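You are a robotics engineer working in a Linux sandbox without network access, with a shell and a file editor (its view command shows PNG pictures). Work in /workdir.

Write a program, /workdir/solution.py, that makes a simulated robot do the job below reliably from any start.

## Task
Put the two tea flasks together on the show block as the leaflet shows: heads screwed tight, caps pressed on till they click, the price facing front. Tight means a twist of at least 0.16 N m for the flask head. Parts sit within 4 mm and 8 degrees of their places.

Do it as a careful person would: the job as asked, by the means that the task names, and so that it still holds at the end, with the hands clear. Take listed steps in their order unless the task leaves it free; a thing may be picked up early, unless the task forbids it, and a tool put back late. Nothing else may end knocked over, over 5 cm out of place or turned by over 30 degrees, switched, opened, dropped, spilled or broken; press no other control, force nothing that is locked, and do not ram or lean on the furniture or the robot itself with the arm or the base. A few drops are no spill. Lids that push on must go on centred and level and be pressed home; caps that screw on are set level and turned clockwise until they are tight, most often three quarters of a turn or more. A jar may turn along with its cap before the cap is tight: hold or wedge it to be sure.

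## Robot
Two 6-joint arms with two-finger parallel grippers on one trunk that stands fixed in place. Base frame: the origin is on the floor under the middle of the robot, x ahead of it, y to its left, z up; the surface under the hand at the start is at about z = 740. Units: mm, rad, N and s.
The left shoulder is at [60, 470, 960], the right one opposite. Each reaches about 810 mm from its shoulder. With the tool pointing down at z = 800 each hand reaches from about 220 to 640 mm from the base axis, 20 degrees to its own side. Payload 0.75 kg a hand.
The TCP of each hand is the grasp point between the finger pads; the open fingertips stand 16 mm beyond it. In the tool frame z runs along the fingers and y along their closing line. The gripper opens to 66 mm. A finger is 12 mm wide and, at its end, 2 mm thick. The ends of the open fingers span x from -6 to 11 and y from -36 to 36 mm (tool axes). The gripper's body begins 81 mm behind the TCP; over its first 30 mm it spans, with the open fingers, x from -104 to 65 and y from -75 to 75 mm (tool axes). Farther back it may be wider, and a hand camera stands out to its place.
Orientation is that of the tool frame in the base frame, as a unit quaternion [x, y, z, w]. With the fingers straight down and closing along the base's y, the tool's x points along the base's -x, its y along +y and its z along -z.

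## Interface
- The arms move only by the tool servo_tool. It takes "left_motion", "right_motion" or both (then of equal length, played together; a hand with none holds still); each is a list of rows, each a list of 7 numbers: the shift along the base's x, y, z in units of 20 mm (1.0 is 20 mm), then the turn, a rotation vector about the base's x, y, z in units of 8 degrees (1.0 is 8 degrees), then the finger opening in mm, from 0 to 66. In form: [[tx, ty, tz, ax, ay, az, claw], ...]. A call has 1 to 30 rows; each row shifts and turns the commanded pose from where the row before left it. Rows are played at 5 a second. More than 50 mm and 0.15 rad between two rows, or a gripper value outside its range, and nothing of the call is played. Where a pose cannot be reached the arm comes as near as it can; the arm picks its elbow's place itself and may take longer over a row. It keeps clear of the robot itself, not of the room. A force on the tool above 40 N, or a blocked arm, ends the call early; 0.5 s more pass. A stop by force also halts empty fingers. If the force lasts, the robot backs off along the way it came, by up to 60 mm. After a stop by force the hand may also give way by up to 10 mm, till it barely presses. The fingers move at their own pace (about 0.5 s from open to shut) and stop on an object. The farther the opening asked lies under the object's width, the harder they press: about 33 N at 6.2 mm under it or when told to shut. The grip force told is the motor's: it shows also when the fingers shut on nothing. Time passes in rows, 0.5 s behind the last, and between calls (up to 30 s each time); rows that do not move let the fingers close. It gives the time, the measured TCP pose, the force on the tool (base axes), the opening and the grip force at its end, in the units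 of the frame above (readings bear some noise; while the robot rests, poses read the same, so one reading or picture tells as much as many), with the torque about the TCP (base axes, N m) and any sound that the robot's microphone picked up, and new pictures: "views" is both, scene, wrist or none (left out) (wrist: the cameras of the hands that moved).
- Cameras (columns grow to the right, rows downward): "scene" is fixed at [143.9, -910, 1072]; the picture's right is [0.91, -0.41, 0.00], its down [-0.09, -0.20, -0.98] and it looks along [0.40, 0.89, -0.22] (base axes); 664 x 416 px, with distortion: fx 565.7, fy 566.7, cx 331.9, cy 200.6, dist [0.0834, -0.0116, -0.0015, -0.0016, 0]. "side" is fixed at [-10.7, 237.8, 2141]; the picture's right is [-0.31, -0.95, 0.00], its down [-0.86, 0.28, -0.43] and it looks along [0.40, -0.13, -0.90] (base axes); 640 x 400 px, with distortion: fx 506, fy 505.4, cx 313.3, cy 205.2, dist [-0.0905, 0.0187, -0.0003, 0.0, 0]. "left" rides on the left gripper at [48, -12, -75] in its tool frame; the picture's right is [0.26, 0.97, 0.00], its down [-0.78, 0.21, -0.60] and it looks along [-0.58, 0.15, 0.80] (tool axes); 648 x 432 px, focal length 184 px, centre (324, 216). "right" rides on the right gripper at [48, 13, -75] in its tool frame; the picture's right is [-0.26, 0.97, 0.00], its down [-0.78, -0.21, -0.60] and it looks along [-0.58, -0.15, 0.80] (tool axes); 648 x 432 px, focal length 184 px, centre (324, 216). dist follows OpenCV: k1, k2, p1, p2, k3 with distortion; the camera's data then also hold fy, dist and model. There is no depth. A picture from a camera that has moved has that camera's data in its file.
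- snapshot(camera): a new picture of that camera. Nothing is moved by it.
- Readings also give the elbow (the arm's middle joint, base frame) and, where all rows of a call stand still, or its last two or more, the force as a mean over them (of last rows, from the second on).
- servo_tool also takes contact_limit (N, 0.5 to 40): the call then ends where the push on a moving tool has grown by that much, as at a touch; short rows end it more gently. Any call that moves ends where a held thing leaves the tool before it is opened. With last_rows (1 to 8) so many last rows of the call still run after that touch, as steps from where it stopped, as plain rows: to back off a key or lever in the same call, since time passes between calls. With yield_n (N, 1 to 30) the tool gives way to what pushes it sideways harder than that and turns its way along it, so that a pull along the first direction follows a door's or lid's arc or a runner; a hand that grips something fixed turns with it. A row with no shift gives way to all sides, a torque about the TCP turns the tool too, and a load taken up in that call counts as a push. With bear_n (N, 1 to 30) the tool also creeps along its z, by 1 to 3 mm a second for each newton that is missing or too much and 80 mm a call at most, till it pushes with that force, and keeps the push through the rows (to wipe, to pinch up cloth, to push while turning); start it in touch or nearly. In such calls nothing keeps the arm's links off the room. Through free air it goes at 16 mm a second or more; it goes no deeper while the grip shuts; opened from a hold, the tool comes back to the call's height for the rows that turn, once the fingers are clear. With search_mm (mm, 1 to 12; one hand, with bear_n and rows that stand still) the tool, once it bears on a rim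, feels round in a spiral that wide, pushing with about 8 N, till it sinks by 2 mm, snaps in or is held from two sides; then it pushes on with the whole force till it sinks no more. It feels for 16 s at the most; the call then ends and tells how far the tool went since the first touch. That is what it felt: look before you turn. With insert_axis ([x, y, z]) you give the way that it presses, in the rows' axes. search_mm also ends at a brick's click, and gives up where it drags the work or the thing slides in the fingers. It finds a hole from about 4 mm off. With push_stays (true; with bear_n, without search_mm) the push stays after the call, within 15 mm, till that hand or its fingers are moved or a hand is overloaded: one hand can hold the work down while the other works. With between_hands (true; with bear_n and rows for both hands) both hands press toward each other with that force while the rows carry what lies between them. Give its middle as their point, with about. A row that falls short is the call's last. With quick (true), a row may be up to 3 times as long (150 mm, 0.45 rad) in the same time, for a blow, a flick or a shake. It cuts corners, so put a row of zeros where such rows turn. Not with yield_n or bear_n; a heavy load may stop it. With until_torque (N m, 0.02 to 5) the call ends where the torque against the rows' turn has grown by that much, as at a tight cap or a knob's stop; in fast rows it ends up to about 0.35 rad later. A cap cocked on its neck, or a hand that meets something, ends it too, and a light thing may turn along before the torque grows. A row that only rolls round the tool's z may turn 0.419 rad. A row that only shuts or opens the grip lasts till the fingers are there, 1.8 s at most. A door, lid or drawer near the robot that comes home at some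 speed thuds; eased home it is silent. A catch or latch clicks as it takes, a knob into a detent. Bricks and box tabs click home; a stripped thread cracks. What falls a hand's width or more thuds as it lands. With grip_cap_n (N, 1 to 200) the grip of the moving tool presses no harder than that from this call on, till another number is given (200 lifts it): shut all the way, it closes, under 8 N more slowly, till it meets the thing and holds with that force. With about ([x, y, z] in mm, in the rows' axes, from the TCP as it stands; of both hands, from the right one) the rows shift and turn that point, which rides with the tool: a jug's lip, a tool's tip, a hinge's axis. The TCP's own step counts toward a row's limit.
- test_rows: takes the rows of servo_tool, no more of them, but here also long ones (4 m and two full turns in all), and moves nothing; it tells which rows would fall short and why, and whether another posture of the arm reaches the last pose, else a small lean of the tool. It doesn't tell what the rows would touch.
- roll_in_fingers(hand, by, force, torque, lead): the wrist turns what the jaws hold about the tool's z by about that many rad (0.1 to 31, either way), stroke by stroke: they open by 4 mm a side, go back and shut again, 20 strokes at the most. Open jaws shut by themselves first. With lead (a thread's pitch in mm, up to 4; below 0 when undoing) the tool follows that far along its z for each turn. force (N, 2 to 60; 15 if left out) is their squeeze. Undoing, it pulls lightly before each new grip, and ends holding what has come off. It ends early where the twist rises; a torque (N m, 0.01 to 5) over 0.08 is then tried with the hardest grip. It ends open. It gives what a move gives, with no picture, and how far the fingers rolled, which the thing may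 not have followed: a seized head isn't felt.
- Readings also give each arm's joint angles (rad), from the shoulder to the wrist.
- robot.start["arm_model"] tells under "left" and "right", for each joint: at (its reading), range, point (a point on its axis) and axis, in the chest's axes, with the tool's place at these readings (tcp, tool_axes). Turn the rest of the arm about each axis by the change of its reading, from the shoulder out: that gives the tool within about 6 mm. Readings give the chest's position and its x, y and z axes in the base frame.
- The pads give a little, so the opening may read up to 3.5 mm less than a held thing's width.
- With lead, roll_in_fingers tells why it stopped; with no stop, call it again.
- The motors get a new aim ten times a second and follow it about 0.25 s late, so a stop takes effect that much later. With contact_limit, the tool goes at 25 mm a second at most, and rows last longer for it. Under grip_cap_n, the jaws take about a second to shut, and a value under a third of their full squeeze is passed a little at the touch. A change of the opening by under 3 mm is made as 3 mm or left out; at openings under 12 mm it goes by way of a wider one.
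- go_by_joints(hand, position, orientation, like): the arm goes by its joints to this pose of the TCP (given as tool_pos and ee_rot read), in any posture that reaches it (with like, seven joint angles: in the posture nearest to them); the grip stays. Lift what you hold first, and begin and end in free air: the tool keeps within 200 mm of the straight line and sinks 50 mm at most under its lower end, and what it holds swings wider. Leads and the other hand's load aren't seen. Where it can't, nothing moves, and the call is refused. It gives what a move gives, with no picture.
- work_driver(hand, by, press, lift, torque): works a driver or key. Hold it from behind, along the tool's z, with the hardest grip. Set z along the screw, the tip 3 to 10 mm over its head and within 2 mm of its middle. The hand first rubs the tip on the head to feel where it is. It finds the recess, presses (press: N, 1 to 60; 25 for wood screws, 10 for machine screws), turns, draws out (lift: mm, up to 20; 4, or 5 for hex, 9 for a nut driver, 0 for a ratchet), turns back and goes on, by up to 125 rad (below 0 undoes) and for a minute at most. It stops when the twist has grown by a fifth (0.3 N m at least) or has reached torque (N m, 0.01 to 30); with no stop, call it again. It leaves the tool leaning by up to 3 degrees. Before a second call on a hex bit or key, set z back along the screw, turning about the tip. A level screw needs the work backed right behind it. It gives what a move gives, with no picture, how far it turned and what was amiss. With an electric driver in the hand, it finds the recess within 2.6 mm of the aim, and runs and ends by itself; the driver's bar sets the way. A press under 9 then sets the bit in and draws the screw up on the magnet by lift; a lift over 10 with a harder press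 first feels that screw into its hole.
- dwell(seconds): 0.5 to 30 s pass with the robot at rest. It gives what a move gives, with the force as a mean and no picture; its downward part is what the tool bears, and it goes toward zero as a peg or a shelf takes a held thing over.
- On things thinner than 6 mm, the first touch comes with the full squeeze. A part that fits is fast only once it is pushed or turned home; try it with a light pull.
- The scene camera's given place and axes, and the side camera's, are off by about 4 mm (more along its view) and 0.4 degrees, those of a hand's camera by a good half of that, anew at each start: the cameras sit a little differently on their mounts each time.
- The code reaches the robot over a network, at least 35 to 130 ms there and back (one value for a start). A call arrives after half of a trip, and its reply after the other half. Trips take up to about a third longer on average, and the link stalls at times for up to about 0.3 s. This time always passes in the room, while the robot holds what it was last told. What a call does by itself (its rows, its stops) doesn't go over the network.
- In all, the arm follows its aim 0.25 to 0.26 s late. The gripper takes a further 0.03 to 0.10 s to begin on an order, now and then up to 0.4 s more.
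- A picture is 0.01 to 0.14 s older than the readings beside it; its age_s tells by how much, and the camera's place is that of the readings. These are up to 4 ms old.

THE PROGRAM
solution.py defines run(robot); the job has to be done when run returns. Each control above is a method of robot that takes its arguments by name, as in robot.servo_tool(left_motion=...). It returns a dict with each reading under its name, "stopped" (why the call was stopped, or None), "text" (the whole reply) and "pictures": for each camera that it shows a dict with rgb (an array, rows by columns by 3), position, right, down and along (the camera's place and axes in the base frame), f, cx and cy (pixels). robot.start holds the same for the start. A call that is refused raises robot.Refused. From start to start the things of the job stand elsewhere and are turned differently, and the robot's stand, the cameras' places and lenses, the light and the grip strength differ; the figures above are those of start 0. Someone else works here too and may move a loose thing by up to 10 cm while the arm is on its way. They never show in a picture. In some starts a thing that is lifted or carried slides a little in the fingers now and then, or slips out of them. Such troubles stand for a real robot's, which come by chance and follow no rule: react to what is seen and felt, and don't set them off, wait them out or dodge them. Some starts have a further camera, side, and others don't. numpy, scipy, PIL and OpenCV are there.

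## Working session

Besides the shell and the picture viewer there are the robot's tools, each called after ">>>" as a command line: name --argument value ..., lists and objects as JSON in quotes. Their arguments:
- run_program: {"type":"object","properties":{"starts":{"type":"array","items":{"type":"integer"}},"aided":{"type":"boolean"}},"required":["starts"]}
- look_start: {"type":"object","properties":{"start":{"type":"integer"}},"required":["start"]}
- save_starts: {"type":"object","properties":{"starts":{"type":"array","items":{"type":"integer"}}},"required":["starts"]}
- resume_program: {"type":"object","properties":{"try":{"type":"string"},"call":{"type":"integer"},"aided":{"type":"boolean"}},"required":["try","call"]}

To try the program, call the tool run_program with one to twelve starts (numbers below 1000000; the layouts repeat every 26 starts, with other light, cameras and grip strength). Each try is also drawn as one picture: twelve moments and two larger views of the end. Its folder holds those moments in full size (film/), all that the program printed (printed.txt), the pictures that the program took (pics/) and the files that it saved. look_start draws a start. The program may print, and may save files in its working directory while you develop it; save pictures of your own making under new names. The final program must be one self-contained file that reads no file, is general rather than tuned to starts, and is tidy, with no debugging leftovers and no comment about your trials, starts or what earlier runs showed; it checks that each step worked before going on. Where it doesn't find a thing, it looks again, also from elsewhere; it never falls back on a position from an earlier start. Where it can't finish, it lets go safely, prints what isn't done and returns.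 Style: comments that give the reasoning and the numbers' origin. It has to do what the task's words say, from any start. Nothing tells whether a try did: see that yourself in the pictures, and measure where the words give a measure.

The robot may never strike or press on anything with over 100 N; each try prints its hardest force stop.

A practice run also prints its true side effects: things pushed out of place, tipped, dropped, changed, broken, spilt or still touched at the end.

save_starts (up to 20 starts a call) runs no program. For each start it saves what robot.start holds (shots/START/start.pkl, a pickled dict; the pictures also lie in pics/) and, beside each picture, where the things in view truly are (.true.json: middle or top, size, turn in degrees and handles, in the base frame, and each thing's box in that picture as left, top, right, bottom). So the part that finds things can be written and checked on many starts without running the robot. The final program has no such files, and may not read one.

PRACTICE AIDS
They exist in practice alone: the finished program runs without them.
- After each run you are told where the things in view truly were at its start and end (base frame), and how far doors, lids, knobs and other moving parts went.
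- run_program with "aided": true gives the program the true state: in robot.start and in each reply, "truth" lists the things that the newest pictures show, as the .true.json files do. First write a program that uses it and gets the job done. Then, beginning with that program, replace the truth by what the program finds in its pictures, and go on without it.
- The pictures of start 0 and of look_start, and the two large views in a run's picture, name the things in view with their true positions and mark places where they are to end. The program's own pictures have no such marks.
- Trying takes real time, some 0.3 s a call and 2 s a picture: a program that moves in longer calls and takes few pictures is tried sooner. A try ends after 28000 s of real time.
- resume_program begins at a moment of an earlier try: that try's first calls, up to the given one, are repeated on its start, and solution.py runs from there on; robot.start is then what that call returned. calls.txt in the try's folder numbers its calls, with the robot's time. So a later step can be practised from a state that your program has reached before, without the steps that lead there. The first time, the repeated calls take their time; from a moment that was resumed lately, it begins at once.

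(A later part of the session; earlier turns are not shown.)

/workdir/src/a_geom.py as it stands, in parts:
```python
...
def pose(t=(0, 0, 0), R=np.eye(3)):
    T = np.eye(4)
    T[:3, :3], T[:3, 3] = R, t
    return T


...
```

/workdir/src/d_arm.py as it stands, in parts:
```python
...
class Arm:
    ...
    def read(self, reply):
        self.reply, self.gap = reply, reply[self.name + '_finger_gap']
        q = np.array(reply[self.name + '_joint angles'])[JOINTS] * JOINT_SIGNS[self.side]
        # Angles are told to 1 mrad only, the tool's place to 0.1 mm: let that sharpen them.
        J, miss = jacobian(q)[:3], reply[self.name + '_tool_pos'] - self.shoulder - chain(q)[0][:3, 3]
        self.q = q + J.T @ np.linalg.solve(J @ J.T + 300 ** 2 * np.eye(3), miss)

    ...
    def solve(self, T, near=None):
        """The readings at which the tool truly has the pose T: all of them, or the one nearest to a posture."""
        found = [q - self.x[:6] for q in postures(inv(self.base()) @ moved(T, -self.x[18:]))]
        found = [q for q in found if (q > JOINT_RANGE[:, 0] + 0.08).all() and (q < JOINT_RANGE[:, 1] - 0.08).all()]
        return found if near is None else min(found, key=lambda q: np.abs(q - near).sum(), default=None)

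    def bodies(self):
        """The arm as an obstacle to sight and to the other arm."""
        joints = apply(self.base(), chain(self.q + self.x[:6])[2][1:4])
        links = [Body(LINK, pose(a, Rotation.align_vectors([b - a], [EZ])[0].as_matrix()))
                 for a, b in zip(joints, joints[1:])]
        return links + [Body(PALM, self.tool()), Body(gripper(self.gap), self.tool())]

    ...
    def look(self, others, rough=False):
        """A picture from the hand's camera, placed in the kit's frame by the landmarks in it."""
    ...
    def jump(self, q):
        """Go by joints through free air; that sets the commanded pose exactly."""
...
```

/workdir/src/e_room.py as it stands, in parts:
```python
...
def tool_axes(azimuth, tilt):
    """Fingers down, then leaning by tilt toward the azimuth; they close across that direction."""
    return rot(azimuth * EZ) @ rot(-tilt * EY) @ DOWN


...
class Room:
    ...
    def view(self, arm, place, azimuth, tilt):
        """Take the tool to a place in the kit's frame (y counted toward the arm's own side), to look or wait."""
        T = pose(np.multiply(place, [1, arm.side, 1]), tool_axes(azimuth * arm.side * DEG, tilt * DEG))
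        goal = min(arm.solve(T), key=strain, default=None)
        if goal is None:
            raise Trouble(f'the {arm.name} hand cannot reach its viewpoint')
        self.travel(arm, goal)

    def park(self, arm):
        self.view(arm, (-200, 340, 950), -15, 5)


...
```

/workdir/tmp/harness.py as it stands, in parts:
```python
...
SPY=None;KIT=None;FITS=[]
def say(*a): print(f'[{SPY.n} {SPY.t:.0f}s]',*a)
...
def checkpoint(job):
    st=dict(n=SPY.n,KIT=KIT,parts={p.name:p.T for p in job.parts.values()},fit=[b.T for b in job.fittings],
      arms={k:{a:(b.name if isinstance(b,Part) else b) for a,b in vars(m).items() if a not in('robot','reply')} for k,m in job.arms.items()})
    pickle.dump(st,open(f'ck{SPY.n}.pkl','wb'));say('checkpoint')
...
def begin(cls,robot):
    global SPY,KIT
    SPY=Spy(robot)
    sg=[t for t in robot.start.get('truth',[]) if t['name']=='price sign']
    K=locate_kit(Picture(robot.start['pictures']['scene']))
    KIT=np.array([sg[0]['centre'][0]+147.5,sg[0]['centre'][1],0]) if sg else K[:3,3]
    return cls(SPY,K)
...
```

View /workdir/start0/pics/000_scene.png

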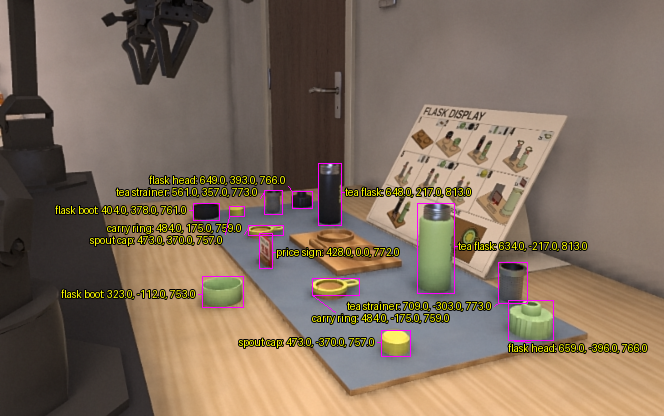

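```bash
cd /workdir; cat runs/010_start0/printed.txt | head -120; ls runs/010_start0 runs/010_start0/pics | head -40; cat tmp/t13.py; cat tmp/t15.py
```

```text
[4 5s] left 0.84 121 [-0.1 -0.1 -0.2  0.1  0.2 -0.3] [ 0.6 -0.2  0.  -3.1  0.2 -1.4] [-2.5  5.   0.5] [-0.2  1.4 -5.7] [-0.  0.  0.]
[6 8s] left 0.84 69 [ 0.  -0.1 -0.  -0.3  0.1  0. ] [ 0.9 -0.  -0.2 -3.   0.3 -1.2] [-4.4  3.4 -0.1] [-0.1  1.4 -5.9] [-0.1  0.  -0. ]
[8 13s] left 0.81 350 [ 1.3 -0.6 -1.1 -0.1  0.4  0.1] [ 0.6 -0.1 -0.6 -3.5  0.3 -1.2] [-5.6  9.9 -3.2] [-0.1  1.3 -5.8] [-0.2  0.  -0. ]
[10 17s] left 0.84 118 [-0.5 -0.4 -0.9  0.6 -0.4 -0. ] [ 0.6 -0.2 -0.3 -3.4  0.4 -1.3] [-3.7  9.  -2.6] [-0.1  1.2 -5.8] [0.2 0.  0. ]
[13 22s] right 0.80 120 [ 0.1  0.  -0.1 -0.1  0.   0. ] [-1.2 -0.   0.1  5.9  0.2  2.6] [-1.5 -2.8  0.2] [-0.1  0.2  2.1] [-0. -0.  0.]
[15 25s] right 0.78 64 [-0.   0.2  0.   0.3  0.2 -0.1] [-1.2 -0.2  0.2  5.7  0.4  2.8] [-1.3 -0.7 -0.8] [-0.1  0.2  2.1] [ 0. -0.  0.]
[17 29s] right 0.75 344 [-0.1 -0.  -0.9  0.4  0.1  0.2] [-1.1 -0.1 -0.1  5.7  0.6  2.9] [-1.9 -2.  -0.9] [-0.1  0.2  2.1] [-0.1  0.1  0.1]
[19 34s] right 0.79 117 [-0.3  0.4  1.5  1.1  0.9  0.5] [-1.  -0.1  0.3  5.6  0.6  3.1] [ 0.9 -1.1 -0.5] [-0.1  0.1  2.1] [ 0.2 -0.1  0. ]
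[20 37s] checkpoint
[20 37s] right boot plan 1.9723713397979736 1.9076603246197255 [ 1.   0.5  2.2  0.2 -0.3 -0.2] [ 0.7  1.   1.1 -0.   0.4 -0.1] tilt 39.99999999999999
[22 44s]  rest right boot True 0.75 242 [ 0.5 -0.4  0.4  0.2 -0.3] est-true [ 1.4 -1.1  0.1] tilt 0.1/0 yaw -0/39.0 z [740.0, 766.0]
[26 48s]   settle 4 [ 0.2 -0.2  1.1] [ 0.  -0.3  0. ]
[28 50s]  rest right boot True 0.70 285 [-0.   0.3  1.1  1.  -0.5] est-true [ 1.3 -0.3  0.6] tilt 0.4/0 yaw -0/39.0 z [740.0, 766.0]
[33 56s]   settle 5 [-1.2 -0.2 -0.4] [ 0.1  0.4 -0.5]
[36 60s]  held 0.66 282 [-0.3 -1.4  0.5  0.1  0.1 -0.1] gap 57.7 est-true [ 1.8 -0.3 -0.5] tilt 0.5/0 yaw 0/39.0 z [769.0, 795.0]
[39 68s]  held 0.73 281 [ 0.1 -0.1  0.  -0.1  0.2  0.1] gap 57.7 est-true [ 0.5 -0.5 -1.1] tilt 1.1/1 yaw 0/28.0 z [772.0, 799.0]
[40 69s]   settle 1 [ 0.  -0.5 -0.7] [-0.1 -0.1 -0. ]
[41 69s]  held 0.74 282 [-0.  0.  0. -0. -0.  0.] gap 57.7 est-true [ 0.6 -0.6 -1.5] tilt 0.3/1 yaw 0/28.0 z [773.0, 799.0]
[46 75s]   settle 5 [0.4 0.  0.9] [-0.2 -0.   0.2]
[47 77s] placed [0.  0.9 0.6] [-10.8, -9.6, 5.9]
[50 80s]  rest right boot True 0.83 220 [-0.2 -0.1  0.9 -0.4 -0. ] est-true [-0.6 -0.5 -0.8] tilt 0.1/0 yaw 0/28.0 z [760.0, 786.0]
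[50 80s] checkpoint
[50 80s] right flask plan 0.11339926719665527 0.01068769522650404 [ 0.4  0.7  1.3  0.   0.5 -0.3] [ 0.7  0.9  1.  -0.1  0.7 -0.1] tilt 34.999999999999986
[52 84s]  rest right flask True 0.69 129 [-0.3 -0.3  1.  -0.3  1.2] est-true [-1.  -1.   0.3] tilt 0.4/0 yaw -0/39.0 z [748.0, 878.0]
[53 85s]   settle 1 [ 0.1 -0.7  0.8] [-0.2 -0.1  0.1]
[55 88s]  rest right flask True 0.76 186 [ 0.  -0.  -1.9 -0.1 -0.2] est-true [-0.9 -1.1 -0.7] tilt 0.3/0 yaw -0/39.0 z [748.0, 878.0]
[60 94s]   settle 5 [0.3 0.5 0.4] [-0.3  0.  -0.1]
[63 98s]  held 0.67 214 [-0.4 -0.   0.1  0.3 -0.3 -0.2] gap 51.0 est-true [-0.1 -1.2 -0.3] tilt 0.7/1 yaw -0/39.0 z [771.0, 902.0]
[66 102s]  held 0.69 213 [ 0.1  0.1 -0.1  0.  -0.1 -0. ] gap 51.0 est-true [-0.1 -1.4 -0.6] tilt 0.3/1 yaw -90/48.0 z [794.0, 924.0]
[66 102s]  rest right boot True 0.80 87 [ 0.1  0.   0.5 -0.3 -0.4] est-true [-0.2 -0.4 -0.6] tilt 0.2/0 yaw 0/28.0 z [760.0, 786.0]
[71 108s]   settle 5 [0.6 1.4 0.5] [ 0.1 -0.1 -0. ]
[72 108s]  held 0.72 213 [ 0.   0.1 -0.  -0.1  0.   0.1] gap 51.0 est-true [-0.1 -1.2 -0.9] tilt 0.2/1 yaw -90/49.0 z [789.0, 920.0]
[72 108s]  rest right boot True 0.78 92 [-0.   0.   0.4 -0.2 -0.2] est-true [-0.3 -0.4 -0.4] tilt 0.2/0 yaw 0/28.0 z [760.0, 786.0]
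[77 113s]   settle 5 [0.4 0.3 0.1] [ 0. -0.  0.]
[78 116s] placed [ 1.4 -0.3  0.8] [2.8, 2.5, 5.0]
[81 120s]  rest right flask True 0.63 134 [-0.3 -0.4 -0.   1.3  0.4] est-true [-1.1 -1.7 -0.6] tilt 0.5/0 yaw -90/49.0 z [764.0, 894.0]
[81 120s] checkpoint
[81 120s] right carry ring plan 1.181041955947876 2.712139268325244 [ 0.5  1.   1.1  0.5  1.4 -2.3] [ 0.7  0.8  0.9  0.1  0.8 -0.4] tilt 34.999999999999986
[84 130s]  rest right carry ring True 0.81 237 [-0.1 -0.1 -0.3 -0.1  0.6 -0.1] est-true [-0.4 -0.4 -0.3] tilt 0.2/0 yaw -0/0.0 z [756.0, 762.0]
[85 131s]   settle 1 [ 0.6 -0.5  2.2] [-0.2 -0.2 -0. ]
[87 133s]  rest right carry ring True 0.80 280 [-0.2  0.1 -1.   0.6  0.9 -0.2] est-true [-1.1 -0.1 -0.8] tilt 0.5/0 yaw -1/0.0 z [756.0, 762.0]
[88 135s]   settle 1 [ 0.1  0.4 -0.1] [-0.1 -0.  -0. ]
[91 139s]  held 0.71 268 [-0.   1.5  0.1  0.5 -0.1  0.3] gap 53.2 est-true [-0.3  0.2 -1.1] tilt 0.4/0 yaw -2/0.0 z [789.0, 796.0]
[95 150s]  held 0.73 269 [ 0.1  0.3 -0.3 -0.4  0.2  0.1] gap 53.2 est-true [-0.3 -0.4 -1.1] tilt 0.5/0 yaw -90/-88.0 z [898.0, 905.0]
[95 150s]  rest right flask True 0.74 97 [ 0.2  0.   0.9 -0.4  0.2] est-true [-0.7 -1.7 -0.2] tilt 0.4/0 yaw -90/49.0 z [764.0, 894.0]
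[98 154s]   settle 3 [0.  0.4 0.7] [ 0.1  0.  -0.1]
[99 157s] placed [0.7 2.1 1.7] [9.4, 7.2, 7.1]
[102 160s]  rest right carry ring False 0.38 159 [-0.3  0.2  0.  -0.1  0.2 -0.3] est-true [-0.  -0.5 -2.4] tilt 0.7/16 yaw -90/-87.0 z [868.0, 899.0]
[102 160s] checkpoint
[102 160s] right strainer plan 0.9979944229125977 0.9484288270248615 [ 0.3  0.9  1.5  0.1 -0.5 -0.2] [ 0.7  0.7  1.5 -0.2 -0.3  0.1] tilt 70.0
[104 167s]  rest right strainer True 0.56 195 [-0.2  0.  -0.2  0.   1.7] est-true [-0.8  0.  -0.4] tilt 0.5/0 yaw 0/-123.0 z [748.0, 798.0]
[108 171s]   settle 4 [-0.   0.1 -1.5] [ 0.4  0.3 -0.3]
[110 173s]  rest right strainer True 0.66 145 [ 1.1 -0.3  0.4 -0.3 -1. ] est-true [ 2.5 -0.9 -0.2] tilt 0.2/0 yaw -0/-123.0 z [748.0, 798.0]
[113 176s]   settle 3 [ 0.2 -0.4 -1.1] [-0.2  0.1 -0.1]
[116 181s]  held 0.71 148 [-0.7 -0.8 -0.7  0.  -0.3  0. ] gap 38.6 est-true [ 1.5 -0.7 -0.5] tilt 0.7/1 yaw 0/-123.0 z [778.0, 828.0]
[119 189s]  held 0.38 163 [-0.1 -0.2 -0.3  0.1 -1.3 -0.2] gap 38.6 est-true [ 2.  -0.7  4.4] tilt 4.3/3 yaw -90/-95.0 z [899.0, 952.0]
[119 189s]  rest right flask False 0.40 60 [-0.3  0.2 -0.1  0.1 -0.2] est-true [-0.7 -1.7 -0.2] tilt 0.4/0 yaw -90/49.0 z [764.0, 894.0]
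[121 192s]   settle 2 [ 0.2 -0.   0.4] [ 0.1 -0.  -0.1]
[122 192s]  held 0.45 149 [-0.5  0.2  0.3  0.2 -0.1 -0.5] gap 38.6 est-true [3.1 0.8 5.6] tilt 0.7/1 yaw -90/-95.0 z [892.0, 943.0]
[122 192s]  rest right flask True 0.53 50 [ 0.1  0.5  0.1  0.4 -0. ] est-true [ 0.5 -0.3 -0.2] tilt 0.5/0 yaw -90/49.0 z [764.0, 894.0]
[125 195s]   settle 3 [ 0.2 -0.4 -1. ] [-0.3 -0.1  0.2]
[126 200s] placed [ 2.6 -0.1  5.9] [1.3, 2.0, 6.9]
[129 202s]  rest right strainer False 0.28 163 [ 0.1  0.2 -1.1  0.1  0.2] est-true [ 2.8 -0.7  5.8] tilt 0.7/0 yaw -90/-95.0 z [852.0, 902.0]
[129 202s] checkpoint
runs/010_start0:
calls.txt
ck102.pkl
ck129.pkl
ck20.pkl
ck50.pkl
ck81.pkl
film
film.png
fits
log.pkl
pics
printed.txt
solution.py

runs/010_start0/pics:
000_left.json
000_left.png
000_right.json
000_right.png
000_scene.json
000_scene.png
000_side.json
000_side.png
005_left.json
005_left.png
007_left.json
007_left.png
010_left.json
010_left.png
012_left.json
012_left.png
016_right.json
016_right.png
018_right.json
018_right.png
021_right.json
021_right.png
023_right.json
023_right.png
exec(open('/workdir/tmp/dev.py').read())
np.set_printoptions(precision=1,suppress=True,linewidth=200)
def replay(runs,name='right'):
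    side=1 if name=='left' else -1; sh=SHOULDER*[1,side,1]; cmd=None; out=[]; qp=None
    for run,last in runs:
        for n,call,k,r in pickle.load(open(f'/workdir/runs/{run}/log.pkl','rb')):
            if n>last: break
            if call=='go_by_joints' and k['hand']==name: cmd=pose(np.array(k['position'])-sh,Rotation.from_quat(k['orientation']).as_matrix()); path=[cmd]
            elif call=='servo_tool' and name+'_motion' in k:
                path=[]
                for row in k[name+'_motion']: cmd=moved(cmd,np.r_[np.array(row[:3])*20,np.array(row[3:6])*8*DEG]); path.append(cmd)
            else: continue
            q=np.array(r[name+'_joint angles'])[JOINTS]*JOINT_SIGNS[side]
            J,miss=jacobian(q)[:3],r[name+'_tool_pos']-sh-chain(q)[0][:3,3]; q=q+J.T@np.linalg.solve(J@J.T+300**2*np.eye(3),miss)
            qs=[];ref=q
            for T in path[::-1]:
                ref=min(postures(T),key=lambda p:np.abs(p-ref).sum()); qs.append(ref)
            out.append(dict(n=n,q=q,qc=np.array(qs[::-1]),t=r['time_s'],gap=r[name+'_finger_gap'],F=np.array(r[name+'_contact_force']),M=np.array(r[name+'_torque'])))
    return out
WRIST_REACH=640
if __name__=='__main__':
    o=replay([('010_start0',129),('011_start0',148),('012_start0',243),('013_start0',999)])
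    for a,b in zip(o,o[1:]):
        if int(sys.argv[1])<=b['n']<=int(sys.argv[2]):
            print(b['n'],len(b['qc']),'gap',b['gap'],'q',b['q'].round(2)[[1,2,3,4]],'dq',(b['q']-a['q'])*1000,'lag',(b['qc'][-1]-b['q'])*1000,'| pred1 %.1f %.1f'%(usual_lag(b['q'],np.ones(6))[1]*1000,usual_lag(b['q'],-np.ones(6))[1]*1000))
exec(open('/workdir/tmp/dev.py').read())
im=np.full((700,1300,3),255,np.uint8)
P=lambda x,y:(int(650-y*1.0),int(250-x*1.0))
cv2.rectangle(im,P(BOARD_X[0],BOARD_Y[0]),P(BOARD_X[1],BOARD_Y[1]),(255,200,150),2);cv2.rectangle(im,P(-62,-115),P(62,115),(100,150,200),2)
col={'flask boot':(0,160,0),'tea flask':(0,0,0),'tea strainer':(200,0,200),'flask head':(255,0,0),'spout cap':(0,200,255),'carry ring':(0,128,255),'price sign':(0,0,255)}
for s in range(26):
    th=truth(s);sg=[t for t in th if t['name']=='price sign'][0];K=np.array([sg['centre'][0]+147.5,sg['centre'][1],0]);o=[]
    for t in sorted(th,key=lambda t:(t['name'],-t['centre'][1])):
        c=np.array(t['centre'])-K
        if t['name'] in col:
            cv2.circle(im,P(*c[:2]),int(max(t['size'][:2])/2),col[t['name']],1)
            if t['name'] not in('price sign','carry ring'): o.append(f"{t['name'].split()[1][:2]}({c[0]:.0f},{c[1]:.0f}{'' if not t['tilt'] else ' t%d y%d'%(t['tilt'],t['yaw'])})")
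        elif abs(c[1])<640 and -400<c[0]<330 and t['name'] not in('blue kit board','show block','flask leaflet'): cv2.putText(im,t['name'][:8],P(*c[:2]),0,.35,(90,90,90))
    print(s,K[:2],' '.join(o))
cv2.imwrite('tmp/m.png',im)
```

```bash
cd /workdir; cat > solution.py <<'EOF'
exec(open('/workdir/tmp/harness.py').read())
VIEWS=[((-200,340,950),-15,5),((-40,330,960),20,20),((-120,150,960),-60,15),((-230,150,930),25,-5)]
@guarded
def run(robot):
    t0=time.process_time()
    job=begin(Hands,robot); out=[]
    say('kit',KIT,(np.linalg.inv(job.arms[1].stand)[:3,3]+job.arms[1].shoulder),time.process_time()-t0)
    for side in (1,-1):
        arm=job.arms[side]
        arm.jump(min(arm.solve(pose((-200,340*side,980),tool_axes(0,0))),key=strain))
    for side in (1,-1):
        arm=job.arms[side]
        for k,v in enumerate(VIEWS):
            job.view(arm,*v); p=job.look(arm,rough=k<2)
            say(arm.name,f'{p.fit.support:.2f}',p.fit.count,p.fit.a,arm.x[:6]/DEG,arm.x[6:9],arm.x[12:15])
            out.append(dict(side=side,raw=None,rgb=p.rgb.round().astype(np.uint8),T=p.T,f=p.f,centre=p.centre,gap=arm.gap,q=arm.q,x=arm.x.copy(),other=[b.T for b in job.arms[-side].bodies()],n=SPY.n))
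        job.park(arm)
    checkpoint(job)
    pickle.dump(dict(views=out,truth=robot.start['truth'],last=SPY.truth,KIT=KIT),open('survey.pkl','wb'))
EOF
```

```text
(no output)
```

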